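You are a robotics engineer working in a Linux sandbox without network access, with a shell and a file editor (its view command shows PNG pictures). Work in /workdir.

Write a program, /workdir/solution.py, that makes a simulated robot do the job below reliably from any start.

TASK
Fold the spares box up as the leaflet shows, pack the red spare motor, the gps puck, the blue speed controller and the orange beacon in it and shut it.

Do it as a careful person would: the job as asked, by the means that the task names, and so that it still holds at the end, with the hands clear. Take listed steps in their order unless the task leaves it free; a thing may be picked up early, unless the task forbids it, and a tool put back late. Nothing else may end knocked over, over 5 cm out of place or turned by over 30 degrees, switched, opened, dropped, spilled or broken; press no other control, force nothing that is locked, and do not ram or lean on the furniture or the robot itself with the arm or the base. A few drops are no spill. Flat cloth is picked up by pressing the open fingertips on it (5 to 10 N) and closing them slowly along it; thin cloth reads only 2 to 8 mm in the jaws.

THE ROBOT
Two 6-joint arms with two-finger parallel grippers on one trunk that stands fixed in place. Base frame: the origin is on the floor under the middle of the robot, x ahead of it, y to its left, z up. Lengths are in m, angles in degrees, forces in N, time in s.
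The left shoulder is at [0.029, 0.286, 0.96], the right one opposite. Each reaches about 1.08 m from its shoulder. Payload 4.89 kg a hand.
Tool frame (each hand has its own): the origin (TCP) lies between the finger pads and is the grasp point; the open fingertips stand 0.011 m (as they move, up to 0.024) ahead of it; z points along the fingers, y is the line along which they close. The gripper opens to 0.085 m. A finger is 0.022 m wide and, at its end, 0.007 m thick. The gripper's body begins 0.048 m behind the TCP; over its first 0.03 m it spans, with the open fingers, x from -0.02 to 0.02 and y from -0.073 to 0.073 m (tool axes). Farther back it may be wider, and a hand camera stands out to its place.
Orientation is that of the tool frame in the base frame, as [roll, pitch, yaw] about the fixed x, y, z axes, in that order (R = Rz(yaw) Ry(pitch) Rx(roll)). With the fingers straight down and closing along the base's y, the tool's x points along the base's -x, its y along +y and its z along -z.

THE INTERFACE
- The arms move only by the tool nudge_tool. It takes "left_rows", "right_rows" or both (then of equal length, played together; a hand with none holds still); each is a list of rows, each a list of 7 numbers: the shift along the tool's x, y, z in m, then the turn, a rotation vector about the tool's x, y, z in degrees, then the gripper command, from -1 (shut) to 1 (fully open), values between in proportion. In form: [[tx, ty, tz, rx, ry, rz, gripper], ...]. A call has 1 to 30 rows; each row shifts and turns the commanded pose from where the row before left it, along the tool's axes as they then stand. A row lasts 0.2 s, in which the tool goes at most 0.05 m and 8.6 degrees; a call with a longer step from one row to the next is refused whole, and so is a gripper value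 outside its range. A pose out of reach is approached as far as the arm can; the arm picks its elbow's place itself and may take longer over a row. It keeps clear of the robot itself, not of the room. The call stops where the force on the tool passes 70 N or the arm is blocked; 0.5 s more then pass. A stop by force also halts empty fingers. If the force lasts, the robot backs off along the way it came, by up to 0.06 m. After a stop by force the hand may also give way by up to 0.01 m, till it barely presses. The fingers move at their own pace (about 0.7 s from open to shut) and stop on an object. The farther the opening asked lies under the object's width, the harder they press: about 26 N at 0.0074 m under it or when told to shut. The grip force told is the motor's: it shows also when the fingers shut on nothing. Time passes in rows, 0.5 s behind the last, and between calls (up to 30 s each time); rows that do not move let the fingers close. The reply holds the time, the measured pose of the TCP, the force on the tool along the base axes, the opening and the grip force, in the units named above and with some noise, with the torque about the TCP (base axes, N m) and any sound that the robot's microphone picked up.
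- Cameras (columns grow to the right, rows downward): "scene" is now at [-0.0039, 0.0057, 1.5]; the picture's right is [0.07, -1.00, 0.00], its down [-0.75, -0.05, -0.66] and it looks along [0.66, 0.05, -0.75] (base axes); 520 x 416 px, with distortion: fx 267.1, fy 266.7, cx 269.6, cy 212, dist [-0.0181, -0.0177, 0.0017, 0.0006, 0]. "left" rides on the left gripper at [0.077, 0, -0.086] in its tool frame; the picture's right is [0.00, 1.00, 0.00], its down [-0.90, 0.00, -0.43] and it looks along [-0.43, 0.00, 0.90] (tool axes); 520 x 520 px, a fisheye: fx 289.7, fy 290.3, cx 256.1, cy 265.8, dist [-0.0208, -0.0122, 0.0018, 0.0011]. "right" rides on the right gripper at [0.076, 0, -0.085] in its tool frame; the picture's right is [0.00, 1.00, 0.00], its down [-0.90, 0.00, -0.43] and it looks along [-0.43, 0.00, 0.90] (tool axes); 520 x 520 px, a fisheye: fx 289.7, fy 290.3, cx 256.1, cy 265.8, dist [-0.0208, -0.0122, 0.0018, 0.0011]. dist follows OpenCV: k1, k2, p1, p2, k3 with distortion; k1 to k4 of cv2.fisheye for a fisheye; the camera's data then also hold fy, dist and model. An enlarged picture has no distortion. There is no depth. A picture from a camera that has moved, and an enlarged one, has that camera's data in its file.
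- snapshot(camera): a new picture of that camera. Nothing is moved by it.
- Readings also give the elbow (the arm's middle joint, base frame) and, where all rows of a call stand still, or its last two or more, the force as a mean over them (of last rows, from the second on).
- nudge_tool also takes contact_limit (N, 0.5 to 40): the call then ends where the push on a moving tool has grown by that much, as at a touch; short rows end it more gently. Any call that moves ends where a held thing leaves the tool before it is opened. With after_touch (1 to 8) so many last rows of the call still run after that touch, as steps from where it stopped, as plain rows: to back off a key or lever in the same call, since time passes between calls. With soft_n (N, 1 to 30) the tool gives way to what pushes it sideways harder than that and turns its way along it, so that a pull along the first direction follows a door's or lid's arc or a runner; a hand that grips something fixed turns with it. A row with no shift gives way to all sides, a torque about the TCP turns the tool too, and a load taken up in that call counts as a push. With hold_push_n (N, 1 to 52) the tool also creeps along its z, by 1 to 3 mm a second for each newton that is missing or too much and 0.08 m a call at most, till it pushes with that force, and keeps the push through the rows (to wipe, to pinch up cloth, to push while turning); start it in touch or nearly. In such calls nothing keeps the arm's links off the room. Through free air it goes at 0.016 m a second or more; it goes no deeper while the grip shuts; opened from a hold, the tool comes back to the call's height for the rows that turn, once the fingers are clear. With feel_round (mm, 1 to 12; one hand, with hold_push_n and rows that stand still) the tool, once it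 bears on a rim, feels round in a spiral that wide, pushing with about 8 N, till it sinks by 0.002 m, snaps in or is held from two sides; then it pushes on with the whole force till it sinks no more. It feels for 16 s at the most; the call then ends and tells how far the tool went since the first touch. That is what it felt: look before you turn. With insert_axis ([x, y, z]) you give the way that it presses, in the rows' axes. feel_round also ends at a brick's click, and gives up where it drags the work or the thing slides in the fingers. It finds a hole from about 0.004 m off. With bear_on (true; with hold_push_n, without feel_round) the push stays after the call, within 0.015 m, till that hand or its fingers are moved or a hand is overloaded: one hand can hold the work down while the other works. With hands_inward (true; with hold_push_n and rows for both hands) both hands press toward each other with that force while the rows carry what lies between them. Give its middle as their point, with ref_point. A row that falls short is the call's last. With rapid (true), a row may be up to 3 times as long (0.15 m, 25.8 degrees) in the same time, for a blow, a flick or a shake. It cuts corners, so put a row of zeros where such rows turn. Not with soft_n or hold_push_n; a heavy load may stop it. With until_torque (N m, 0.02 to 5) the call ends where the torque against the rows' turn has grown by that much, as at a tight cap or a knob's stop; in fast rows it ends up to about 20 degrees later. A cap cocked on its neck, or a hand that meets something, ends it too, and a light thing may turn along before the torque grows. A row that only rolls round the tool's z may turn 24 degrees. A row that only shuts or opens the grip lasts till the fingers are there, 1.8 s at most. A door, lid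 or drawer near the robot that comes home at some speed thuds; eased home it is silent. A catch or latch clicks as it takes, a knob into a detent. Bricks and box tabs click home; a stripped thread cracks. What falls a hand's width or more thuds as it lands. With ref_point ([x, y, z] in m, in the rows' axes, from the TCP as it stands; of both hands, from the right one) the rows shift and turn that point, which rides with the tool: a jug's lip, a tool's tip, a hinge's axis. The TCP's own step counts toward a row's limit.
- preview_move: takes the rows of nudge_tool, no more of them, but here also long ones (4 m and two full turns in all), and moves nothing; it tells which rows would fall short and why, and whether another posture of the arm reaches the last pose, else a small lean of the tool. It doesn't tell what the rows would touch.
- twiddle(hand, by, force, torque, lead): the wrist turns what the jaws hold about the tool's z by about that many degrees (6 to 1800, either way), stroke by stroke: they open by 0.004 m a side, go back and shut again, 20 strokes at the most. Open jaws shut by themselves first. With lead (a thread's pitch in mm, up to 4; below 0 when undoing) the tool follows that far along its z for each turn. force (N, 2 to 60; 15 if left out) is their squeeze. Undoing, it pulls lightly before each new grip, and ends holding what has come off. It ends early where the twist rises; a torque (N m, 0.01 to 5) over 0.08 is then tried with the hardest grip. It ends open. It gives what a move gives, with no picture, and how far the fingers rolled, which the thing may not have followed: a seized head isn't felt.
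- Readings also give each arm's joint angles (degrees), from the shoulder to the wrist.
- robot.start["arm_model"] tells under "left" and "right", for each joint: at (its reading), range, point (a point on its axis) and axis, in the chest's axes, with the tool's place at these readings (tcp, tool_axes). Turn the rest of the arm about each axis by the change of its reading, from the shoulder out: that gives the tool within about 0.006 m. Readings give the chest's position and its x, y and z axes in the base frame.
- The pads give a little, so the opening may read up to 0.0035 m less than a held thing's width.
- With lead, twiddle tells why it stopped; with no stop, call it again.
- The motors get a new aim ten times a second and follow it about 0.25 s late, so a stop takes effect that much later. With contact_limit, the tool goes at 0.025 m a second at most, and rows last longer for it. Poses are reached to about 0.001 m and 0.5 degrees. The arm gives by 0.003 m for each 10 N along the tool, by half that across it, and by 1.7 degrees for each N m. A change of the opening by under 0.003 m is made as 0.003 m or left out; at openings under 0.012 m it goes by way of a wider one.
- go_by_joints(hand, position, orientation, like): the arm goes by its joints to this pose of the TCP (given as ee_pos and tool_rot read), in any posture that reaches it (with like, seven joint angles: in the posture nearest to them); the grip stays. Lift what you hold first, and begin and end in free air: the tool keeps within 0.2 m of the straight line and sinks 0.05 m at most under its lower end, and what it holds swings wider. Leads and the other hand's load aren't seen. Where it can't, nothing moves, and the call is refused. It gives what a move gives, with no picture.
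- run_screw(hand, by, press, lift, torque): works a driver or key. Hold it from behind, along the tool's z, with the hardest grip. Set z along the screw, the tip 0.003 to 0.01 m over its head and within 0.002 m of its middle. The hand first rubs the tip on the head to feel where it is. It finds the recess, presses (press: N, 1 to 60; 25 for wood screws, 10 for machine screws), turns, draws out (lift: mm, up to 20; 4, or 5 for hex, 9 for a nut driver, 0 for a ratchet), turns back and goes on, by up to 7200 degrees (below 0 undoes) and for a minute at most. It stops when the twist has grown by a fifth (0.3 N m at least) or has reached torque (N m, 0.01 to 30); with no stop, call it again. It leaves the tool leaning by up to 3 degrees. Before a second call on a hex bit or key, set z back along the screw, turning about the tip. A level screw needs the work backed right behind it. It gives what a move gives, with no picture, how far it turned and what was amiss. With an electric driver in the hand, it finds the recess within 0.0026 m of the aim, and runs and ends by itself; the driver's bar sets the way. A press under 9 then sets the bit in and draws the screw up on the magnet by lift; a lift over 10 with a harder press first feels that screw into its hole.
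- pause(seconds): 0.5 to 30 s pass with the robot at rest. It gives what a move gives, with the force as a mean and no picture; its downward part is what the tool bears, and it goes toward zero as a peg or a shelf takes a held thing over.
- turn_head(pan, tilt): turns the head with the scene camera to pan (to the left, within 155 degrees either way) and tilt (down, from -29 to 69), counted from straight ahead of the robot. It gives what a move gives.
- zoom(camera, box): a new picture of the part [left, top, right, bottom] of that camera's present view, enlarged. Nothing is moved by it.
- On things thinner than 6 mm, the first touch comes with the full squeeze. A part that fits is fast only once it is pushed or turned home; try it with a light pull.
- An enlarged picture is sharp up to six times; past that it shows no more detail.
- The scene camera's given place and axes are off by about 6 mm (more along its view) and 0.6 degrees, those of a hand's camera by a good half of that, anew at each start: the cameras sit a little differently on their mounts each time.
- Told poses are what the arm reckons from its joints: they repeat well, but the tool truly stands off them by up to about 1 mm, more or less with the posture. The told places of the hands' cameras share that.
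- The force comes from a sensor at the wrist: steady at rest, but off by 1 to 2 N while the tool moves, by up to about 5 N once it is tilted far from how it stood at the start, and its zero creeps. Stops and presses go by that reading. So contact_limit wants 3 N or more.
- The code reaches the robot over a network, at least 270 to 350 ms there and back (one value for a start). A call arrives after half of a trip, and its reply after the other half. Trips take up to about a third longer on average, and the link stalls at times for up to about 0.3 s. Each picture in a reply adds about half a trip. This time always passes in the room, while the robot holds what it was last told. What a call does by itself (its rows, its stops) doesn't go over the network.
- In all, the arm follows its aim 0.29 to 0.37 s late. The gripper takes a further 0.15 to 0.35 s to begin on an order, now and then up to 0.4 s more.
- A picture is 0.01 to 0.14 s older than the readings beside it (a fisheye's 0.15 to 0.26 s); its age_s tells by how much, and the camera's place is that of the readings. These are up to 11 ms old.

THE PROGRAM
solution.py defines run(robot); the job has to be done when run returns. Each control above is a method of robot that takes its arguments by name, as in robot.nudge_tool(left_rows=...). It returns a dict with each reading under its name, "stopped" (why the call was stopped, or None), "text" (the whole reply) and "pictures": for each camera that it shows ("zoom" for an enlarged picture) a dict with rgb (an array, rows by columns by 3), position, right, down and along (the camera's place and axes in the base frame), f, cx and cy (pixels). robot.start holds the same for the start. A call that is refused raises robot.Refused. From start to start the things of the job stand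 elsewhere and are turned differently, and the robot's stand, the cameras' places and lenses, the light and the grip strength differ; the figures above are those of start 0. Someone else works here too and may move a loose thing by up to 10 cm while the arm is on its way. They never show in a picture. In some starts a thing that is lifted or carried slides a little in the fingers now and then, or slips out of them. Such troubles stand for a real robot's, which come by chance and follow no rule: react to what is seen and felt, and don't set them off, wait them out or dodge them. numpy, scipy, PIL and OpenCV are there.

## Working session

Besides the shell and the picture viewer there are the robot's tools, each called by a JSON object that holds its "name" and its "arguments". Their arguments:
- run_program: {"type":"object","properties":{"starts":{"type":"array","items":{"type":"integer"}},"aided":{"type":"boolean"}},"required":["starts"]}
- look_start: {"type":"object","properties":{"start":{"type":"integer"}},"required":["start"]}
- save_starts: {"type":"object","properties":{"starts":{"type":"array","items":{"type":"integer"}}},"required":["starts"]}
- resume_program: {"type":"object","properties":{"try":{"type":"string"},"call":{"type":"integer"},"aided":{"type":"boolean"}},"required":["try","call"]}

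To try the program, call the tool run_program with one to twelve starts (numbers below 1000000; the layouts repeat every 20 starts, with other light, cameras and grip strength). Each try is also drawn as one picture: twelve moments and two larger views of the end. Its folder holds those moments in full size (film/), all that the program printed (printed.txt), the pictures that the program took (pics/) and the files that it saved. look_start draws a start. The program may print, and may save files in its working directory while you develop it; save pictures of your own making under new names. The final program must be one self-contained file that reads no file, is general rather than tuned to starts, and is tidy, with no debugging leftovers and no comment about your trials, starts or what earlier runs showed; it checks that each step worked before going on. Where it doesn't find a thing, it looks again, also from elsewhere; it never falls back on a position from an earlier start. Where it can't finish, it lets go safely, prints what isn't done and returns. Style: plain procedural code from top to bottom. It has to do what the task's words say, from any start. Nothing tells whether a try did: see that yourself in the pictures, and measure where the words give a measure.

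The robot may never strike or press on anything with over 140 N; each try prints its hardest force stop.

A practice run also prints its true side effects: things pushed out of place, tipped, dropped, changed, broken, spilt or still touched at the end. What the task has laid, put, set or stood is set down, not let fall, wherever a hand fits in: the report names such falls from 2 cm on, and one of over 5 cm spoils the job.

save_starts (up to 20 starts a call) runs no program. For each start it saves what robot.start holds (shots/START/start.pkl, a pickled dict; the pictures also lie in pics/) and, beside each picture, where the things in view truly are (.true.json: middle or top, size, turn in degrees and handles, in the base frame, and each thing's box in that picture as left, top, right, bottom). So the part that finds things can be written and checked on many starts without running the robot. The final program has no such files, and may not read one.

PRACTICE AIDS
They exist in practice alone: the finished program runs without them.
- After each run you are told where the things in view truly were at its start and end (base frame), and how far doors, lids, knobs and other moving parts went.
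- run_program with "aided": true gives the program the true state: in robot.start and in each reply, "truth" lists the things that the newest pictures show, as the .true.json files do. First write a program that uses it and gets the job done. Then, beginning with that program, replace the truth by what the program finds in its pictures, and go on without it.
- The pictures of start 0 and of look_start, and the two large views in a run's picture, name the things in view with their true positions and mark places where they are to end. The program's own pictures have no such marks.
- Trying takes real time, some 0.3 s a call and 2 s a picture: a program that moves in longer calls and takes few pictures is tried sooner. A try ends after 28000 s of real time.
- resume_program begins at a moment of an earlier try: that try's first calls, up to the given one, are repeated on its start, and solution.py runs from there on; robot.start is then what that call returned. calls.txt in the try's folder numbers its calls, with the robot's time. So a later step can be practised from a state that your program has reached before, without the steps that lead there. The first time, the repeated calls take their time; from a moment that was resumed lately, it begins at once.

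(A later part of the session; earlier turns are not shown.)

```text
truly, at the start (base frame, m): spares box middle [0.47, -0.013, 0.741], turned 156.0 degrees; red spare motor middle [0.388, -0.366, 0.751], turned -54.0 degrees; spares box inside top [0.469, -0.014, 0.743], turned 156.0 degrees; gps puck middle [0.576, -0.315, 0.749], turned 17.0 degrees; blue speed controller middle [0.61, 0.181, 0.748], turned 76.0 degrees; orange beacon middle [0.388, 0.194, 0.749], turned -146.0 degrees; spares box inner wall middle [0.533, 0.13, 0.741], turned to -0.0 degrees (shut 90.0, open 0.0); spares box wall top middle [0.522, 0.105, 0.741], turned to -0.0 degrees (shut 90.0, open 0.0); spares box front wall middle [0.511, 0.08, 0.741], turned to -0.0 degrees (shut 90.0, open 0.0); spares box left front ear middle [0.617, 0.034, 0.741], turned to -0.0 degrees (shut 90.0, open 0.0); spares box right front ear middle [0.405, 0.128, 0.741], turned to -0.0 degrees (shut 90.0, open 0.0); spares box left side middle [0.576, -0.06, 0.741], turned to 0.0 degrees (shut 90.0, open 0.0); spares box right side middle [0.363, 0.034, 0.741], turned to 0.0 degrees (shut 90.0, open 0.0); light switch rocker middle [0.986, -0.45, 1.193], turned to 7.0 degrees (shut -7.0, open 7.0); spares box back wall middle [0.429, -0.105, 0.741], turned to -0.0 degrees (shut 90.0, open 0.0); box leaflet middle [0.832, -0.084, 0.873], turned -77.0 degrees
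truly, at the end (base frame, m): spares box middle [0.507, 0.033, 0.741], turned 179.0 degrees; orange push-on propeller middle [0.507, 0.575, 0.761], turned 0.0 degrees; green push-on propeller middle [0.557, 0.575, 0.761], turned 0.0 degrees; green push-on propeller middle [0.607, 0.575, 0.761], turned 0.0 degrees; orange push-on propeller middle [0.657, 0.575, 0.761], turned 0.0 degrees; spares box wall top middle [0.509, 0.107, 0.791], turned to 87.9 degrees (shut 90.0, open 0.0); propeller board middle [0.647, 0.575, 0.754], turned -90.0 degrees; gold thumb nut middle [0.712, 0.515, 0.759], turned 90.0 degrees; spares box front wall middle [0.509, 0.11, 0.766], turned to 89.4 degrees (shut 90.0, open 0.0); spares box inner wall middle [0.509, 0.103, 0.767], turned to 91.2 degrees (shut 90.0, open 0.0); spares box lid flap middle [0.509, 0.098, 0.769], turned to 86.8 degrees (shut 90.0, open 0.0); gps mast middle [0.777, 0.517, 0.79], turned 90.0 degrees; gold thumb nut middle [0.712, 0.573, 0.759], turned 90.0 degrees; spares box back wall middle [0.506, -0.045, 0.766], turned to 87.5 degrees (shut 90.0, open 0.0); spares box lid middle [0.507, 0.026, 0.79], turned to 92.9 degrees (shut 90.0, open 0.0); spares box right side middle [0.416, 0.035, 0.766], turned to 89.7 degrees (shut 90.0, open 0.0)
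truly, parts that move: spares box inner wall turns from 90 (shut) to 0 (open) degrees: -0 at the start, -0 to 108.6 on the way, 91.2 at the end; spares box wall top turns from 90 (shut) to 0 (open) degrees: -0 at the start, -0 to 98.6 on the way, 87.9 at the end; spares box front wall turns from 90 (shut) to 0 (open) degrees: -0 at the start, -0.2 to 90.6 on the way, 89.4 at the end; spares box left front ear turns from 90 (shut) to 0 (open) degrees: -0 at the start, -27.1 to 149.8 on the way, 89.6 at the end; spares box right front ear turns from 90 (shut) to 0 (open) degrees: -0 at the start, -27.9 to 149.8 on the way, 89.6 at the end; spares box left side turns from 90 (shut) to 0 (open) degrees: 0 at the start, 0 to 145.9 on the way, 89.6 at the end; spares box right side turns from 90 (shut) to 0 (open) degrees: 0 at the start, 0 to 146.7 on the way, 89.7 at the end; light switch rocker turns from -7 (shut) to 7 (open) degrees: 7 at the start, 7 to 7 on the way, 7 at the end

start 419: the program ran to its end; ended at 821 s after 361 calls; force stops 0; side effects: none; picture: runs/068_start419/film.png
truly, at the start (base frame, m): spares box middle [0.555, 0.049, 0.741], turned 159.0 degrees; red spare motor middle [0.76, -0.301, 0.751], turned 37.0 degrees; spares box inside top [0.554, 0.048, 0.743], turned 159.0 degrees; gps puck middle [0.498, -0.318, 0.749], turned 129.0 degrees; blue speed controller middle [0.767, 0.253, 0.748], turned -25.0 degrees; orange beacon middle [0.664, 0.276, 0.749], turned 19.0 degrees; spares box lid flap middle [0.45, -0.22, 0.741], turned to 0.0 degrees (shut 90.0, open 0.0); spares box left lid wing middle [0.58, -0.176, 0.741], turned to 0.0 degrees (shut 90.0, open 0.0); spares box inner wall middle [0.612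, 0.195, 0.741], turned to -0.0 degrees (shut 90.0, open 0.0); spares box lid middle [0.483, -0.134, 0.741], turned to -0.0 degrees (shut 90.0, open 0.0); spares box wall top middle [0.602, 0.17, 0.741], turned to -0.0 degrees (shut 90.0, open 0.0); spares box front wall middle [0.592, 0.144, 0.741], turned to -0.0 degrees (shut 90.0, open 0.0); spares box left back ear middle [0.626, -0.087, 0.741], turned to 0.0 degrees (shut 90.0, open 0.0); spares box left front ear middle [0.7, 0.102, 0.741], turned to -0.0 degrees (shut 90.0, open 0.0); spares box back wall middle [0.518, -0.045, 0.741], turned to -0.0 degrees (shut 90.0, open 0.0); spares box right front ear middle [0.484, 0.187, 0.741], turned to -0.0 degrees (shut 90.0, open 0.0)
truly, at the end (base frame, m): spares box middle [0.575, 0.057, 0.741], turned 179.0 degrees; spares box wall top middle [0.576, 0.13, 0.791], turned to 85.7 degrees (shut 90.0, open 0.0); spares box front wall middle [0.576, 0.133, 0.766], turned to 89.4 degrees (shut 90.0, open 0.0); spares box inner wall middle [0.576, 0.126, 0.767], turned to 93.5 degrees (shut 90.0, open 0.0); spares box lid flap middle [0.576, 0.122, 0.77], turned to 86.8 degrees (shut 90.0, open 0.0); orange push-on propeller middle [0.607, 0.675, 0.761], turned 0.0 degrees; spares box right side middle [0.483, 0.058, 0.766], turned to 89.3 degrees (shut 90.0, open 0.0); spares box right lid wing middle [0.491, 0.053, 0.772], turned to 99.1 degrees (shut 90.0, open 0.0); green push-on propeller middle [0.657, 0.675, 0.761], turned 0.0 degrees; spares box lid middle [0.575, 0.05, 0.79], turned to 92.8 degrees (shut 90.0, open 0.0)
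truly, parts that move: spares box lid flap turns from 90 (shut) to 0 (open) degrees: 0 at the start, 0 to 98.2 on the way, 86.8 at the end; spares box left lid wing turns from 90 (shut) to 0 (open) degrees: 0 at the start, 0 to 170.3 on the way, 100.4 at the end; spares box inner wall turns from 90 (shut) to 0 (open) degrees: -0 at the start, -0 to 108.1 on the way, 93.5 at the end; spares box lid turns from 90 (shut) to 0 (open) degrees: -0 at the start, -0.1 to 92.8 on the way, 92.8 at the end; spares box wall top turns from 90 (shut) to 0 (open) degrees: -0 at the start, -0 to 98.5 on the way, 85.7 at the end; spares box front wall turns from 90 (shut) to 0 (open) degrees: -0 at the start, -0.2 to 90.7 on the way, 89.4 at the end; spares box left back ear turns from 90 (shut) to 0 (open) degrees: 0 at the start, -24.7 to 149.3 on the way, 89.5 at the end; spares box left front ear turns from 90 (shut) to 0 (open) degrees: -0 at the start, -24.8 to 150.5 on the way, 89.6 at the end

start 430: the program ran to its end; ended at 689 s after 294 calls; force stops 0; side effects: none; picture: runs/068_start430/film.png
truly, at the start (base frame, m): spares box middle [0.6, 0.118, 0.741], turned -166.0 degrees; red spare motor middle [0.47, -0.177, 0.751], turned 29.0 degrees; spares box inside top [0.6, 0.117, 0.743], turned -166.0 degrees; gps puck middle [0.548, -0.283, 0.749], turned 141.0 degrees; blue speed controller middle [0.792, 0.065, 0.748], turned 31.0 degrees; orange beacon middle [0.722, 0.331, 0.749], turned -89.0 degrees; spares box left front ear middle [0.687, 0.246, 0.741], turned to -0.0 degrees (shut 90.0, open 0.0); spares box left side middle [0.712, 0.146, 0.741], turned to 0.0 degrees (shut 90.0, open 0.0); spares box wall top middle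 [0.568, 0.244, 0.741], turned to -0.0 degrees (shut 90.0, open 0.0); spares box front wall middle [0.575, 0.216, 0.741], turned to -0.0 degrees (shut 90.0, open 0.0); spares box inner wall middle [0.562, 0.27, 0.741], turned to 0.0 degrees (shut 90.0, open 0.0); spares box left back ear middle [0.737, 0.049, 0.741], turned to 0.0 degrees (shut 90.0, open 0.0); spares box right lid wing middle [0.546, -0.102, 0.741], turned to 0.0 degrees (shut 90.0, open 0.0); spares box right front ear middle [0.462, 0.189, 0.741], turned to -0.0 degrees (shut 90.0, open 0.0); spares box back wall middle [0.624, 0.02, 0.741], turned to -0.0 degrees (shut 90.0, open 0.0); spares box lid middle [0.647, -0.073, 0.741], turned to 0.0 degrees (shut 90.0, open 0.0)
truly, at the end (base frame, m): spares box middle [0.574, 0.077, 0.79], turned -179.0 degrees; red spare motor middle [0.448, -0.232, 0.751], turned 29.0 degrees; spares box inside top [0.574, 0.075, 0.79], turned -179.0 degrees; gps puck middle [0.548, -0.283, 0.749], turned 141.0 degrees; blue speed controller middle [0.724, -0.239, 0.748], turned 31.0 degrees; orange beacon middle [0.722, 0.331, 0.749], turned -89.0 degrees; spares box front wall middle [0.573, 0.121, 0.857], turned to 89.4 degrees (shut 90.0, open 0.0); spares box inner wall middle [0.573, 0.115, 0.853], turned to 93.0 degrees (shut 90.0, open 0.0); spares box wall top middle [0.573, 0.103, 0.874], turned to 86.2 degrees (shut 90.0, open 0.0); spares box lid flap middle [0.578, -0.194, 0.742], turned to 0.3 degrees (shut 90.0, open 0.0); spares box right lid wing middle [0.471, -0.108, 0.742], turned to 0.8 degrees (shut 90.0, open 0.0); spares box right side middle [0.482, 0.06, 0.809], turned to 89.0 degrees (shut 90.0, open 0.0); orange push-on propeller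 middle [0.607, 0.675, 0.761], turned 0.0 degrees; spares box lid middle [0.577, -0.103, 0.742], turned to -0.0 degrees (shut 90.0, open 0.0); green push-on propeller middle [0.657, 0.675, 0.761], turned 0.0 degrees; spares box left side middle [0.666, 0.063, 0.809], turned to 89.0 degrees (shut 90.0, open 0.0)
truly, parts that move: spares box left front ear turns from 90 (shut) to 0 (open) degrees: -0 at the start, -26.8 to 151.9 on the way, 89.6 at the end; spares box left side turns from 90 (shut) to 0 (open) degrees: 0 at the start, 0 to 145.8 on the way, 89 at the end; spares box wall top turns from 90 (shut) to 0 (open) degrees: -0 at the start, -0 to 98.5 on the way, 86.2 at the end; spares box front wall turns from 90 (shut) to 0 (open) degrees: -0 at the start, -0.2 to 90.7 on the way, 89.4 at the end; spares box inner wall turns from 90 (shut) to 0 (open) degrees: 0 at the start, 0 to 109 on the way, 93 at the end; spares box left back ear turns from 90 (shut) to 0 (open) degrees: 0 at the start, -26.8 to 148.6 on the way, 85.7 at the end; spares box right lid wing turns from 90 (shut) to 0 (open) degrees: 0 at the start, 0 to 0.8 on the way, 0.8 at the end; spares box right front ear turns from 90 (shut) to 0 (open) degrees: -0 at the start, -27.9 to 148.9 on the way, 89.6 at the end
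It did not work to fold a wing up.
It did not work to fold a wing up.
It did not work to fold a wing up.
It did not work to fold a wing up.
Stopped: could not fold a wing up. Not done: fold the lid, pack the spares, shut the box.

start 426: the program ran to its end; ended at 900 s after 404 calls; force stops 0; side effects: none; picture: runs/068_start426/film.png
truly, at the start (base frame, m): spares box middle [0.461, -0.039, 0.741], turned 149.0 degrees; red spare motor middle [0.598, -0.256, 0.751], turned -74.0 degrees; spares box inside top [0.461, -0.041, 0.743], turned 149.0 degrees; gps puck middle [0.732, -0.276, 0.749], turned 4.0 degrees; blue speed controller middle [0.605, 0.256, 0.748], turned 28.0 degrees; orange beacon middle [0.663, 0.155, 0.749], turned 29.0 degrees; spares box left back ear middle [0.508, -0.186, 0.741], turned to 0.0 degrees (shut 90.0, open 0.0); spares box left lid wing middle [0.447, -0.265, 0.741], turned to 0.0 degrees (shut 90.0, open 0.0); spares box left side middle [0.561, -0.1, 0.741], turned to 0.0 degrees (shut 90.0, open 0.0); spares box back wall middle [0.409, -0.126, 0.741], turned to -0.0 degrees (shut 90.0, open 0.0); spares box lid middle [0.359, -0.207, 0.741], turned to -0.0 degrees (shut 90.0, open 0.0); gps mast middle [0.777, 0.517, 0.79], turned 90.0 degrees; spares box lid flap middle [0.311, -0.285, 0.741], turned to 0.0 degrees (shut 90.0, open 0.0); spares box left front ear middle [0.614, -0.012, 0.741], turned to -0.0 degrees (shut 90.0, open 0.0); gold thumb nut middle [0.712, 0.515, 0.759], turned 90.0 degrees; spares box right back ear middle [0.31, -0.065, 0.741], turned to 0.0 degrees (shut 90.0, open 0.0)
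truly, at the end (base frame, m): spares box middle [0.511, 0.036, 0.741], turned -180.0 degrees; orange push-on propeller middle [0.507, 0.575, 0.761], turned 0.0 degrees; green push-on propeller middle [0.557, 0.575, 0.761], turned 0.0 degrees; green push-on propeller middle [0.607, 0.575, 0.761], turned 0.0 degrees; orange push-on propeller middle [0.657, 0.575, 0.761], turned 0.0 degrees; spares box wall top middle [0.511, 0.109, 0.791], turned to 87.4 degrees (shut 90.0, open 0.0); propeller board middle [0.647, 0.575, 0.754], turned -90.0 degrees; gold thumb nut middle [0.712, 0.515, 0.759], turned 90.0 degrees; spares box front wall middle [0.511, 0.113, 0.766], turned to 89.4 degrees (shut 90.0, open 0.0); spares box inner wall middle [0.511, 0.106, 0.767], turned to 91.7 degrees (shut 90.0, open 0.0); spares box lid flap middle [0.511, 0.101, 0.769], turned to 86.8 degrees (shut 90.0, open 0.0); gps mast middle [0.777, 0.517, 0.79], turned 90.0 degrees; gold thumb nut middle [0.712, 0.573, 0.759], turned 90.0 degrees; spares box lid middle [0.511, 0.029, 0.79], turned to 92.9 degrees (shut 90.0, open 0.0); spares box back wall middle [0.511, -0.042, 0.766], turned to 87.5 degrees (shut 90.0, open 0.0); spares box right side middle [0.419, 0.036, 0.766], turned to 89.6 degrees (shut 90.0, open 0.0)
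truly, parts that move: spares box left back ear turns from 90 (shut) to 0 (open) degrees: 0 at the start, -26.3 to 148.7 on the way, 89.4 at the end; spares box left lid wing turns from 90 (shut) to 0 (open) degrees: 0 at the start, 0 to 171 on the way, 101 at the end; spares box left side turns from 90 (shut) to 0 (open) degrees: 0 at the start, 0 to 145.6 on the way, 89.6 at the end; spares box back wall turns from 90 (shut) to 0 (open) degrees: -0 at the start, -0.6 to 90.5 on the way, 87.5 at the end; spares box lid turns from 90 (shut) to 0 (open) degrees: -0 at the start, -0.1 to 92.9 on the way, 92.9 at the end; spares box lid flap turns from 90 (shut) to 0 (open) degrees: 0 at the start, 0 to 97.7 on the way, 86.8 at the end; spares box left front ear turns from 90 (shut) to 0 (open) degrees: -0 at the start, -26.4 to 150.4 on the way, 89.6 at the end; spares box right back ear turns from 90 (shut) to 0 (open) degrees: 0 at the start, -27.6 to 151.5 on the way, 89.4 at the end

start 422: the program ran to its end; ended at 780 s after 340 calls; force stops 0; side effects: none; picture: runs/068_start422/film.png
truly, at the start (base frame, m): spares box middle [0.529, 0.071, 0.741], turned -176.0 degrees; red spare motor middle [0.662, -0.229, 0.751], turned 39.0 degrees; spares box inside top [0.529, 0.069, 0.743], turned -176.0 degrees; gps puck middle [0.754, -0.094, 0.749], turned -155.0 degrees; blue speed controller middle [0.755, 0.121, 0.748], turned 7.0 degrees; orange beacon middle [0.639, 0.31, 0.749], turned -103.0 degrees; spares box lid middle [0.542, -0.126, 0.741], turned to 0.0 degrees (shut 90.0, open 0.0); spares box lid flap middle [0.548, -0.217, 0.741], turned to 0.0 degrees (shut 90.0, open 0.0); spares box right lid wing middle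 [0.436, -0.136, 0.741], turned to 0.0 degrees (shut 90.0, open 0.0); spares box left lid wing middle [0.647, -0.122, 0.741], turned to 0.0 degrees (shut 90.0, open 0.0); gps mast middle [0.827, 0.667, 0.79], turned 90.0 degrees; spares box back wall middle [0.536, -0.03, 0.741], turned to -0.0 degrees (shut 90.0, open 0.0); gold thumb nut middle [0.762, 0.665, 0.759], turned 90.0 degrees; spares box right back ear middle [0.42, -0.037, 0.741], turned to 0.0 degrees (shut 90.0, open 0.0); spares box left front ear middle [0.638, 0.18, 0.741], turned to -0.0 degrees (shut 90.0, open 0.0); spares box left back ear middle [0.651, -0.022, 0.741], turned to 0.0 degrees (shut 90.0, open 0.0)
truly, at the end (base frame, m): spares box middle [0.529, 0.064, 0.741], turned 180.0 degrees; spares box wall top middle [0.529, 0.137, 0.791], turned to 86.5 degrees (shut 90.0, open 0.0); spares box front wall middle [0.529, 0.14, 0.766], turned to 89.4 degrees (shut 90.0, open 0.0); spares box inner wall middle [0.529, 0.133, 0.767], turned to 92.7 degrees (shut 90.0, open 0.0); spares box lid flap middle [0.529, 0.129, 0.769], turned to 86.6 degrees (shut 90.0, open 0.0); spares box right side middle [0.437, 0.064, 0.766], turned to 89.3 degrees (shut 90.0, open 0.0); spares box right lid wing middle [0.445, 0.06, 0.771], turned to 99.2 degrees (shut 90.0, open 0.0); spares box lid middle [0.529, 0.056, 0.79], turned to 93.0 degrees (shut 90.0, open 0.0); orange push-on propeller middle [0.557, 0.725, 0.761], turned 0.0 degrees; green push-on propeller middle [0.607, 0.725, 0.761], turned 0.0 degrees; spares box left lid wing middle [0.613, 0.059, 0.771], turned to 101.0 degrees (shut 90.0, open 0.0); spares box left side middle [0.621, 0.063, 0.766], turned to 89.3 degrees (shut 90.0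, open 0.0)
truly, parts that move: spares box lid turns from 90 (shut) to 0 (open) degrees: 0 at the start, -0.1 to 93 on the way, 93 at the end; spares box lid flap turns from 90 (shut) to 0 (open) degrees: 0 at the start, 0 to 97.7 on the way, 86.6 at the end; spares box right lid wing turns from 90 (shut) to 0 (open) degrees: 0 at the start, 0 to 167.7 on the way, 99.2 at the end; spares box left lid wing turns from 90 (shut) to 0 (open) degrees: 0 at the start, 0 to 170.9 on the way, 101 at the end; spares box back wall turns from 90 (shut) to 0 (open) degrees: -0 at the start, -0.7 to 90.5 on the way, 87.5 at the end; spares box right back ear turns from 90 (shut) to 0 (open) degrees: 0 at the start, -27.9 to 150.8 on the way, 89.4 at the end; spares box left front ear turns from 90 (shut) to 0 (open) degrees: -0 at the start, -27.6 to 152.2 on the way, 89.6 at the end; spares box left back ear turns from 90 (shut) to 0 (open) degrees: 0 at the start, -27.6 to 146.6 on the way, 89.4 at the end

start 423: the program ran to its end; ended at 839 s after 356 calls; force stops 0; side effects: none; picture: runs/068_start423/film.png
truly, at the start (base frame, m): spares box middle [0.553, 0.031, 0.741], turned -164.0 degrees; red spare motor middle [0.81, -0.299, 0.751], turned -40.0 degrees; spares box inside top [0.554, 0.029, 0.743], turned -164.0 degrees; gps puck middle [0.742, -0.266, 0.749], turned 166.0 degrees; blue speed controller middle [0.525, 0.279, 0.748], turned 13.0 degrees; orange beacon middle [0.698, 0.242, 0.749], turned -92.0 degrees; spares box right lid wing middle [0.506, -0.191, 0.741], turned to 0.0 degrees (shut 90.0, open 0.0); spares box lid middle [0.607, -0.159, 0.741], turned to 0.0 degrees (shut 90.0, open 0.0); spares box right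 back ear middle [0.469, -0.097, 0.741], turned to 0.0 degrees (shut 90.0, open 0.0); spares box back wall middle [0.581, -0.067, 0.741], turned to -0.0 degrees (shut 90.0, open 0.0); spares box lid flap middle [0.632, -0.247, 0.741], turned to 0.0 degrees (shut 90.0, open 0.0); spares box left lid wing middle [0.709, -0.133, 0.741], turned to 0.0 degrees (shut 90.0, open 0.0); spares box right side middle [0.442, 0.0, 0.741], turned to 0.0 degrees (shut 90.0, open 0.0); spares box inner wall middle [0.511, 0.182, 0.741], turned to -0.0 degrees (shut 90.0, open 0.0); spares box left back ear middle [0.692, -0.035, 0.741], turned to 0.0 degrees (shut 90.0, open 0.0); spares box wall top middle [0.519, 0.155, 0.741], turned to -0.0 degrees (shut 90.0, open 0.0)
truly, at the end (base frame, m): spares box inside top [0.572, 0.039, 0.743], turned -179.0 degrees; spares box wall top middle [0.571, 0.114, 0.791], turned to 85.7 degrees (shut 90.0, open 0.0); spares box front wall middle [0.571, 0.118, 0.766], turned to 89.4 degrees (shut 90.0, open 0.0); spares box inner wall middle [0.571, 0.111, 0.767], turned to 93.5 degrees (shut 90.0, open 0.0); spares box lid flap middle [0.571, 0.106, 0.768], turned to 86.3 degrees (shut 90.0, open 0.0); orange push-on propeller middle [0.607, 0.675, 0.761], turned 0.0 degrees; green push-on propeller middle [0.657, 0.675, 0.761], turned 0.0 degrees; spares box right side middle [0.48, 0.04, 0.766], turned to 89.4 degrees (shut 90.0, open 0.0); spares box right lid wing middle [0.488, 0.035, 0.771], turned to 99.8 degrees (shut 90.0, open 0.0); spares box lid middle [0.572, 0.034, 0.789], turned to 93.4 degrees (shut 90.0, open 0.0)
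truly, parts that move: spares box right lid wing turns from 90 (shut) to 0 (open) degrees: 0 at the start, 0 to 168.8 on the way, 99.8 at the end; spares box lid turns from 90 (shut) to 0 (open) degrees: 0 at the start, -0.1 to 93.4 on the way, 93.4 at the end; spares box right back ear turns from 90 (shut) to 0 (open) degrees: 0 at the start, -26 to 151.8 on the way, 89.5 at the end; spares box back wall turns from 90 (shut) to 0 (open) degrees: -0 at the start, -0.7 to 90.5 on the way, 87.5 at the end; spares box lid flap turns from 90 (shut) to 0 (open) degrees: 0 at the start, 0 to 97.8 on the way, 86.3 at the end; spares box left lid wing turns from 90 (shut) to 0 (open) degrees: 0 at the start, 0 to 170.4 on the way, 100.8 at the end; spares box right side turns from 90 (shut) to 0 (open) degrees: 0 at the start, 0 to 145.5 on the way, 89.4 at the end; spares box inner wall turns from 90 (shut) to 0 (open) degrees: -0 at the start, -0 to 109.4 on the way, 93.5 at the end
```

```bash
cd /workdir; cat src/f_fold.py; cat dev/mk.sh; cat dev/wrap.py; cat dev/b.sh
```

```text
# ---------------------------------------------------------------- folding

SIDES = {1: '+', -1: '-'}
EARS = {-1: 'front ear', 1: 'back ear'}


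def slant(angle):
    return np.array([0, *unit(angle)])


def hover(x, y, R, width):
    """The pose from which a holding hand comes down on the card at that point."""
    return at((x, y, 12), R, low_edge(R), width)


def meet_edge(hand, pose_at, length, direction, newtons):
    """Sets a fingertip on the table and against an edge; returns its height and its distance from the crease."""
    rest(hand)
    zero = force(hand)
    table = touch_down(hand, 13)
    move({hand: pose_at(0, length - 1, table)}, step=3, still=3)
    return table, length - 1 - push_until(hand, direction, newtons, zero)


def fold_flap(name, hand, azimuth, length, middle, camera, peak, holder, hold_pose, height):
    """Lifts a panel by friction on its edge, bends it to the peak angle and holds it there to set."""
    outward = np.array([*unit(azimuth), 0])
    leading = (-11 * np.sign(np.cos(np.radians(azimuth - camera))), 0, 0)

    def pose_at(angle, r, z=1.5, off=0.0):
        c, s = unit(angle)
        return at(np.array([*middle, z + r * s - off * c]) + outward * (r * c + off * s), upright(camera), leading)

    approach({holder: hold_pose, hand: pose_at(0, length + 6, 8)}, height)
    hold_down(holder, 42)
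    if BOX[name] < 8:
        table, r = meet_edge(hand, pose_at, length, -outward, 13)
    else:
        table, r = 3, length - 4
    lift = [pose_at(a, r, table) for a in (4, 9, 15, 22, 30, 38, 46)]
    over = [pose_at(a, length - 8, off=1.5) for a in np.linspace(70, peak, 10)]
    move({hand: lift + [pose_at(54, r - 1.5), pose_at(62, r - 2.5, off=1)] + over})
    call('pause', seconds=7)
    move({hand: [pose_at(a, length - 6, off=1.5) for a in np.linspace(peak, 45, 7)] + [pose_at(40, length + 15)]})
    BOX[name] = 0.56 * peak


def fold_side(sx):
    hand, holder = (ROLE['front'], ROLE['rear'])[::sx]
    azimuth, peak = 90 - 90 * sx, 152 if BOX['side' + SIDES[sx]] < 60 else 160
    hold = hover(-40 * sx, 0, leaning(azimuth + 180, 30, 0), OPEN)
    fold_flap('side' + SIDES[sx], hand, azimuth, 48, (91.5 * sx, 0), 0, peak, holder, hold, 110)


def fold_ears(sy):
    """Sweeps the ears at one end of the standing sides inward, while the other hand holds the box."""
    hand, holder = (ROLE['rear'], ROLE['front'])[::sy]
    ears, peak = {sx: EARS[sy] + a for sx, a in SIDES.items()}, 155
    sides = [sx for sx in ears if BOX[ears[sx]] < 70] or list(ears)

    def pose_at(sx, angle):
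        """The finger pushes low and then rises, or the side would tip in and the ear dig into the floor."""
        c, s = unit(angle)
        off = 1.5 + max(11 * abs(c) + 6.5 * abs(s), 7.5 * abs(c) + 13 * abs(s))
        height, tilt = np.interp(angle, (35, 120), (9, 24)), np.interp(angle, (70, 120), (9, 0))
        point = sx * (91.5 - 38 * s + off * c), sy * (73.2 + 38 * c + off * s), height
        return at(point, leaning(90 - 90 * sx, tilt, 0))

    hold = hover(0, -115 * sy, leaning(-90 * sy, 15, -90 * sy), OPEN)
    approach({holder: hold, hand: raised(pose_at(sides[0], -40), 110)}, 110)
    hold_down(holder, 35)
    for sx in sides:
        travel({hand: pose_at(sx, -40)}, 100)
        move({hand: [pose_at(sx, a) for a in np.linspace(-25, peak, 19)]}, step=12)
        call('pause', seconds=4)
        move({hand: [pose_at(sx, a) for a in np.linspace(peak, 120, 3)] + [raised(pose_at(sx, 70), 52)]}, step=20)
        # A press on the ear stands its side up straight; a raised ear would block the front wall's top.
        on_ear = [at((x * sx, 74.5 * sy, z), upright(0)) for x, z in ((65, 64), (64, 55), (58, 51), (52, 45.5))]
        move({hand: [raised(AIM[hand], 88)] + on_ear}, step=8, still=5)
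        BOX[ears[sx]] = 88.0


def fold_front():
    """Raises the front wall and rolls the inner wall over the ears; let go, both spring halfway back."""
    hand, holder = ROLE['front'], ROLE['rear']

    def pose_at(angle, r, z, tilt=0):
        return at(np.array([0, -76.6, z]) + r * slant(180 - angle), leaning(-90, tilt, -90), (-11, 0, 0))

    approach({holder: hover(0, 28, leaning(90, 25, 90), OPEN), hand: pose_at(0, 110, 8)}, 110)
    hold_down(holder, 40)
    table, r = meet_edge(hand, pose_at, 102, np.array([0, 1, 0]), 12) if BOX['front'] < 8 else (3, 92)
    arc = [(a, r, 0) for a in (2, 4, 7, 10, 14, 18, 23, 28)]
    arc += [(34, r, -4), (40, r, -8), (45, r - 1, -12), (50, r - 3, -15), (56, r - 7, -15), (62, r - 11, -10),
            (67, 87, -9), (72, 87, -8), (78, 87, -6), (84, 87, -5), (90, 87, -2), (96, 87, 0), (101, 86, 0),
            (107, 85, 0)]
    move({hand: [pose_at(a, r, table, tilt) for a, r, tilt in arc]})
    for y, z in ((-40, 73), (-31, 60), (-27, 50), (-25, 40), (-24, 30), (-26, 24)):
        move({hand: at((0, y, z), upright(-90), (-11, 0, 0))}, step=6, still=1)
    call('pause', seconds=2)
    move({hand: at((0, -26, 90), upright(-90), (-11, 0, 0))}, step=8)
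    BOX.update(front=52.0, top=56.0, inner=19.0, **{'side' + a: 87.0 for a in '+-'})


def tuck_inner_wall():
    """Takes the half-folded wall between the fingers, stands it up and squeezes the inner wall down."""
    hand, holder, start = ROLE['front'], ROLE['rear'], min(BOX['front'], 85)

    def pose_at(angle, r, tilt, width=36, off=0):
        """The outer finger backs the wall while the other one bears on the inner wall."""
        point = np.array([0, -76.6, 1.5]) + r * slant(180 - angle) + (1.5 + off) * slant(270 - angle)
        return at(point, leaning(-90, tilt, 0), (0, width / 2, 0), width)

    approach({holder: hover(0, 115, leaning(90, 15, 90), OPEN), hand: pose_at(start, 100, 95 - start, off=6)}, 150)
    hold_down(holder, 30)
    move({hand: [pose_at(start, r, 95 - start, off=6) for r in (75, 42)]}, step=8, still=1)
    move({hand: [pose_at(a, 42, tilt) for a, tilt in np.linspace((start, 95 - start), (89, 20), 8)]}, still=1)
    for r, tilt in ((36, 12), (28, 4), (20, 0), (12, 0), (4.5, 0)):
        move({hand: pose_at(89.5, r, tilt)}, step=3, angle=3, still=1)
    try:
        for width in (31, 26, 21, 16):
            move({hand: pose_at(89.5, 4.5, 0, width)}, still=2)
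        # The card gives slowly; where the squeeze alone falls short, the arm draws the inner wall along.
        for pull in (0, 0, 2, 4):
            move({hand: at((0, -73.2 - pull, 6.5), upright(0))}, still=9)
            if opening(hand) < 11:
                break
    finally:
        move({hand: shifted(hand, (0, 0, 0), 44)}, still=4)
    move({hand: shifted(hand, (0, 0, 75))}, step=15)
    BOX.update(front=90.0, top=88.0, inner=91.0)
    BOX.update({name + a: 90.0 for name in ('side', 'front ear') for a in '+-'})


def tabs_are_home():
    return LINK['heard'].count('click') >= 2


def press_tabs():
    """Presses on the double wall, in its middle and then over each tab, till both tabs have clicked."""
    hand = ROLE['front']
    for x in (0, 50, -50):
        approach({hand: at((x, -73, 62), upright(-90))}, 110)
        touch_down(hand, 16)
        move({hand: shifted(hand, (0, 0, -9))}, step=2, still=2)
        if tabs_are_home():
            return


def fold_back():
    """Holds the back wall on the table and swings the tray up about its crease."""
    hand, holder = ROLE['front'], ROLE['rear']

    def pose_at(angle, r):
        c, s = unit(angle)
        return at((0, 76.6 - r * c + 6.5 * s, 1.5 + r * s + 6.5 * c), leaning(-90, 10 - angle / 9, -90), (-11, 0, 0))

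    approach({holder: hover(0, 108, leaning(90, 40, 90), SHUT), hand: pose_at(0, 165)}, 110)
    hold_down(holder, 30)
    rest(hand)
    zero = force(hand)
    move({hand: pose_at(0, 154)}, step=3, still=3)
    r = 154 - push_until(hand, np.array([0, 1, 0]), 11, zero)
    move({hand: [pose_at(a, r) for a in (2, 5, 9, 14, 20, 26, 32, 38, 44, 50, 56, 62, 68, 74, 79, 84, 88)]})
    call('pause', seconds=5)
    move({hand: [pose_at(a, r) for a in (82, 75, 68, 60, 54)]}, still=2)
    move({hand: [pose_at(54, r + 10), pose_at(54, r + 40)]}, still=2)
    BOX['floor'] = 39.0


def fold_wing(sx):
    hand, holder = (ROLE['front'], ROLE['rear'])[::sx]
    x, tilt = (-33, 35) if sx > 0 else (65, 30)
    azimuth = 90 - 90 * sx
    hold = hover(x, 205, leaning(azimuth + 180, tilt, 0), 55)
    fold_flap('wing' + SIDES[sx], hand, azimuth, 40, (87 * sx, 211), 0, 172, holder, hold, 190)


def fold_lid_flap():
    """The flap is bent only a little past square, since its spring is what keeps the lid shut."""
    hold = hover(0, 140, leaning(-90, 10, -90), 55)
    fold_flap('flap', ROLE['rear'], 90, 39.3, (0, 268.7), 90, 100, ROLE['front'], hold, 190)


def lower_tray():
    """Lifts the lid by its flap, which lets the tilted tray down onto the table."""
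    hand, bend = ROLE['rear'], BOX['flap'] + 2

    def pose_at(angle, out, width):
        point = np.array([0, 76.6, 1.5]) + 192.1 * slant(angle) + out * slant(angle + bend)
        return at(point, leaning(90, 90 - angle - bend, 0), width=width)

    approach({hand: pose_at(0, 50, 28), ROLE['front']: at((0, -200, 200), upright(-90))}, 190)
    move({hand: pose_at(0, 17, 28)}, step=20)
    try:
        move({hand: pose_at(0, 17, SHUT)}, still=5)
        move({hand: [pose_at(a, 17, SHUT) for a in (4, 8, 12, 16, 20, 25, 30, 35, 40, 44, 48)]})
    finally:
        move({hand: shifted(hand, (0, 0, 0), 28)}, still=4)
    move({hand: pose_at(48, 70, 28)}, step=20)
    BOX.update(back=BOX['floor'] + 2, floor=0.0)


def shut_lid():
    """One hand raises the lid while the other steadies the box; that one then tucks the flap in."""
    front, rear = ROLE['front'], ROLE['rear']
    width, hinge = 46, np.array([0, 80.5, 50.3])

    def behind_lid(back, lid, r, tilt):
        off = 1.5 + 11 * abs(np.sin(np.radians(tilt + back + lid)))
        point = np.array([0, 76.6, 1.5]) + 49 * slant(back) + r * slant(back + lid) + off * slant(back + lid - 90)
        return at(point, leaning(90, tilt, 90))

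    def astride(gape, bend, gap_over_lid=0):
        """One finger on the flap and the other over the lid."""
        c, s = unit(bend)
        tilt = np.degrees(np.arcsin((23 * s - 1.5 * c + 1.5 + gap_over_lid) / width)) - gape
        point = hinge + 143 * slant(180 - gape) + 23 * slant(180 - gape + bend) + 1.5 * slant(90 - gape + bend)
        return at(point, leaning(-90, tilt, 0), (0, width / 2, 0), width)

    def on_lid(gape, tilt, from_edge=24):
        point = hinge + (143 - from_edge) * slant(180 - gape) + 1.5 * slant(90 - gape)
        return at(point, leaning(-90, tilt, 0), (0, -width / 2, 0), width)

    def behind_wall(y, z):
        return at((0, y, z), leaning(90, 10, 90), (-11, 0, 0))

    approach({front: at((0, -77.5, 62), leaning(-90, 40, -90), (-4, 0, 0)),
              rear: at((0, 290, 70), leaning(90, 45, 90))}, 270)
    touch_down(front, 18)
    move({front: shifted(front, (0, 0, -2.5))}, step=3, still=1)
    # The hand leans well back from the lid, whose edge would otherwise catch in the fingers' links.
    rise = [(25, 0, 118, 45), (35, 0, 118, 45), (45, 0, 118, 45), (55, 0, 117, 45), (65, 0, 110, 42), (75, 0, 99, 35),
            (85, 0, 87, 28), (88, 3, 83, 25), (89, 9, 80, 22), (90, 16, 77, 20), (90, 24, 75, 22), (90, 32, 73, 24),
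            (90, 40, 72, 26), (90, 46, 72, 30), (90, 52, 72, 34), (90, 57, 72, 38), (90, 62, 72, 40), (90, 66, 72, 40)]
    move({rear: [behind_lid(*stage) for stage in rise]}, step=25, still=1)
    move({front: [shifted(front, by) for by in ((0, -12, 8), (0, -50, 25), (0, -60, 80))]})
    move({front: swing(front, AIM[front], on_lid(42, 0, 5))}, step=49, angle=8.5)
    move({front: [on_lid(29, -3, 20), astride(25, 42), astride(22, 42)]}, step=8, still=2)
    backing = [behind_wall(y, z) for y, z in ((96, 90), (94, 40), (87, 40), (81.5, 40))]
    move({rear: [shifted(rear, (0, 12, 16))] + backing}, step=20, still=2)
    bends = ((50, 0), (58, 0), (66, 1), (74, 2), (82, 3), (90, 3), (98, 3))
    move({front: [astride(22, bend, over) for bend, over in bends]}, angle=5)
    for bend in (106, 113, 120):
        move({front: astride(22, bend, 3)}, step=8, angle=5, still=2)
        zero = force(front)
        move({front: [astride(gape, bend, over) for gape, over in ((20, 3), (18, 3), (16, 3), (14, 2), (12, 0))]},
             still=2)
        if (force(front) - zero)[2] < 6:
            break
    move({front: [on_lid(12, 19, 38), on_lid(12, 20, 30), on_lid(11, 18)]}, angle=5, still=2)
    move({front: [on_lid(8, 12), on_lid(5, 8), on_lid(2, 5), on_lid(0, 5), on_lid(-0.7, 5)]}, angle=5)
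    call('pause', seconds=8)
    blocked = (measured(front)[0] - AIM[front][0])[2] > 6
    move({front: [shifted(front, (0, 0, z)) for z in (3, 6, 10, 20, 40)]})
    move({rear: [shifted(rear, (0, y, 0)) for y in (3, 6, 10, 20, 40)]})
    BOX.update(back=88.0, lid=92.0, flap=88.0)
    if blocked:
        raise Trouble('the lid did not go all the way down')


mk () 
{ 
    python3 -c "print('_STATE=',open('runs/$1/st_$2.pkl','rb').read())" > /tmp/st.py;
    cat /tmp/st.py dev/x_resume.py $3 > /tmp/x.py;
    sh dev/b.sh /tmp/x.py
}


# ======== development only ========
import sys as _sys, pickle as _pickle, traceback as _tb, os as _os, copy as _copy
_LOG=open('log.txt','a'); _N=[0]; _TRUTH={}
def _log(s): _LOG.write('[%d %.0f] %s\n'%(_N[0],LINK['reply']['t'],s)); _LOG.flush()
_print=print
def print(*a): _print('[%d]'%_N[0],str(a[0])[:150]); _log('PRINT '+str(a[0]))
def _who(k=2):
    f=_sys._getframe(k); out=[]
    while f and len(out)<2:
        if not f.f_code.co_name.startswith(('_','<')): out.append('%s:%d'%(f.f_code.co_name,f.f_lineno))
        f=f.f_back
    return '<'.join(out)
_call=call
def _save():
    try: _pickle.dump(dict(BOX={k:v for k,v in BOX.items() if k!='panels'},SPARES=[{k:v for k,v in s.items() if k!='panels'} for s in SPARES],TABLE=TABLE,MOUNTS=MOUNTS,ROLE=ROLE,AIM=AIM,truth=_TRUTH.get('now'),who=_who(3)),open('st_%03d.pkl'%_N[0],'wb'))
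    except Exception as e: _log('save %r'%e)
def call(control,**a):
    _N[0]+=1
    r=_call(control,**a)
    if control in ('zoom','snapshot'):
        T=r.get('truth') or []
        if isinstance(T,dict): T=T.get('things',[])
        if _TRUTH.get('n')!=_N[0]-1: _TRUTH['now']={}
        _TRUTH['n']=_N[0]; _TRUTH['now'].update({t['name'].replace('spares box ',''):t for t in T}); _save()
    for l in r['text'].splitlines():
        if l.startswith('heard'): _log(l+' in '+_who())
    return r
_f=lambda v:','.join('%.1f'%x for x in v)
_move=move
def move(ways,*a,**k):
    res='?'
    try:
        res=_move(ways,*a,**k); return res
    except Trouble as e:
        res='TROUBLE '+str(e)[:200]+' '+' '.join(l for l in LINK['reply']['text'].splitlines() if 'out of reach' in l)[:250]; raise
    finally:
        if 'x' in BOX:
            s=_who()
            for h in HANDS:
                p,R=measured(h); tip=(p+R[:,2]*finger_length(AIM[h][2])-origin(BOX))@axes(BOX)
                if h in ways: s+=' |%s %s e %s F %s w%.0f'%(h[0],_f(tip),_f((p-AIM[h][0])@axes(BOX)),_f(force(h)),opening(h))
                elif np.linalg.norm(force(h))>4: s+=' |%s F %s'%(h[0],_f(force(h)))
            _log(s+(' '+str(res) if res else ''))
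def _names():
    near,far=('right','left') if BOX['flip']>0 else ('left','right')
    M={'front':'front wall','top':'wall top','inner':'inner wall','back':'back wall','lid':'lid','flap':'lid flap'}
    for a,w in (('+',near),('-',far)): M.update({'side'+a:w+' side','wing'+a:w+' lid wing','front ear'+a:w+' front ear','back ear'+a:w+' back ear'})
    return M
def _compare(tag):
    T=_TRUTH.get('now') or {}; s='%s at %.0f,%.0f,%.1f z%.1f'%(tag,BOX['x'],BOX['y'],wrap(BOX['yaw']),BOX['z']); M=_names(); P=frames(BOX); D=[]; Q=[]
    tilt=T.get('spares box',{}).get('tilt',0)
    for n,t in M.items():
        tr=T.get(t,{}).get('now')
        if tr is not None and n=='back': tr-=tilt
        if BOX[n] or (tr and abs(tr)>2): s+=' %s %.0f/%s'%(n.replace(' ear','E'),BOX[n],'?' if tr is None else '%.0f'%tr)
        if t in T and n in ('front','back','side+','side-','lid','flap'):
            part=BOX['panels'][n]; R,p=P[part['parent']]; q=R@part['crease']+p; D.append((q-1000*np.array(T[t]['pivot']))@axes(BOX)); Q.append((q-origin(BOX))@axes(BOX))
    if BOX['floor'] or tilt: s+=' tilt %.0f/%d'%(BOX['floor'],tilt)
    if D: s+=' ERR %s max %.1f'%(_f(np.mean(D,0)[:2]),np.abs(np.array(D)[:,:2]).max())
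    _log(s)
def _after(name,fn):
    g=globals()[name]
    def _w(*a,**k):
        r=g(*a,**k); fn(r,*a,**k); return r
    globals()[name]=_w
_after('survey',lambda r,names,*a:_compare('SURVEY %s q0'%(names,)))
_after('calibrate',lambda r:(_compare('CALIB'),_log(' '.join('%s %s'%(n,_f(m)) for n,m in MOUNTS.items()))))
_after('locate',lambda r,p:_compare('locate') if len(p)==1 else None)
_after('find_table',lambda r,p:_log('TABLE %s'%TABLE))
_after('work_place',lambda r:_log('GOAL %.0f %.0f %s'%(r['x'],r['y'],[s['colour'] for s in in_the_way(r)])))
def _sp(r,s,p,*a):
    t=(_TRUTH.get('now') or {}).get(s['name'])
    _log('SPARE %s %s %s'%(s['colour'],p[0]['camera']+str(len(p)),r)+(' at %.0f,%.0f'%(s['x'],s['y']) if r else '')+(' err %s'%_f([s['x']-1000*t['centre'][0],s['y']-1000*t['centre'][1],wrap(s['yaw']-t['yaw'],180)*(s['size'][0]!=s['size'][1])]) if t and r else '')+(' true %s tilt %s'%(t['centre'],t.get('tilt')) if t else ''))
_after('find_spare',_sp)
_run=run
def run(robot):
    try: _run(robot)
    except Exception: _log(_tb.format_exc()); _print(_tb.format_exc()[-200:])
    _print('end t',LINK['reply']['t'])
cd /workdir; cat src/[a-g]_*.py > final.py; cat final.py dev/wrap.py $1 > solution.py; python3 -m py_compile solution.py; python3 -m pyflakes final.py 2>/dev/null; date; wc -l final.py
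```

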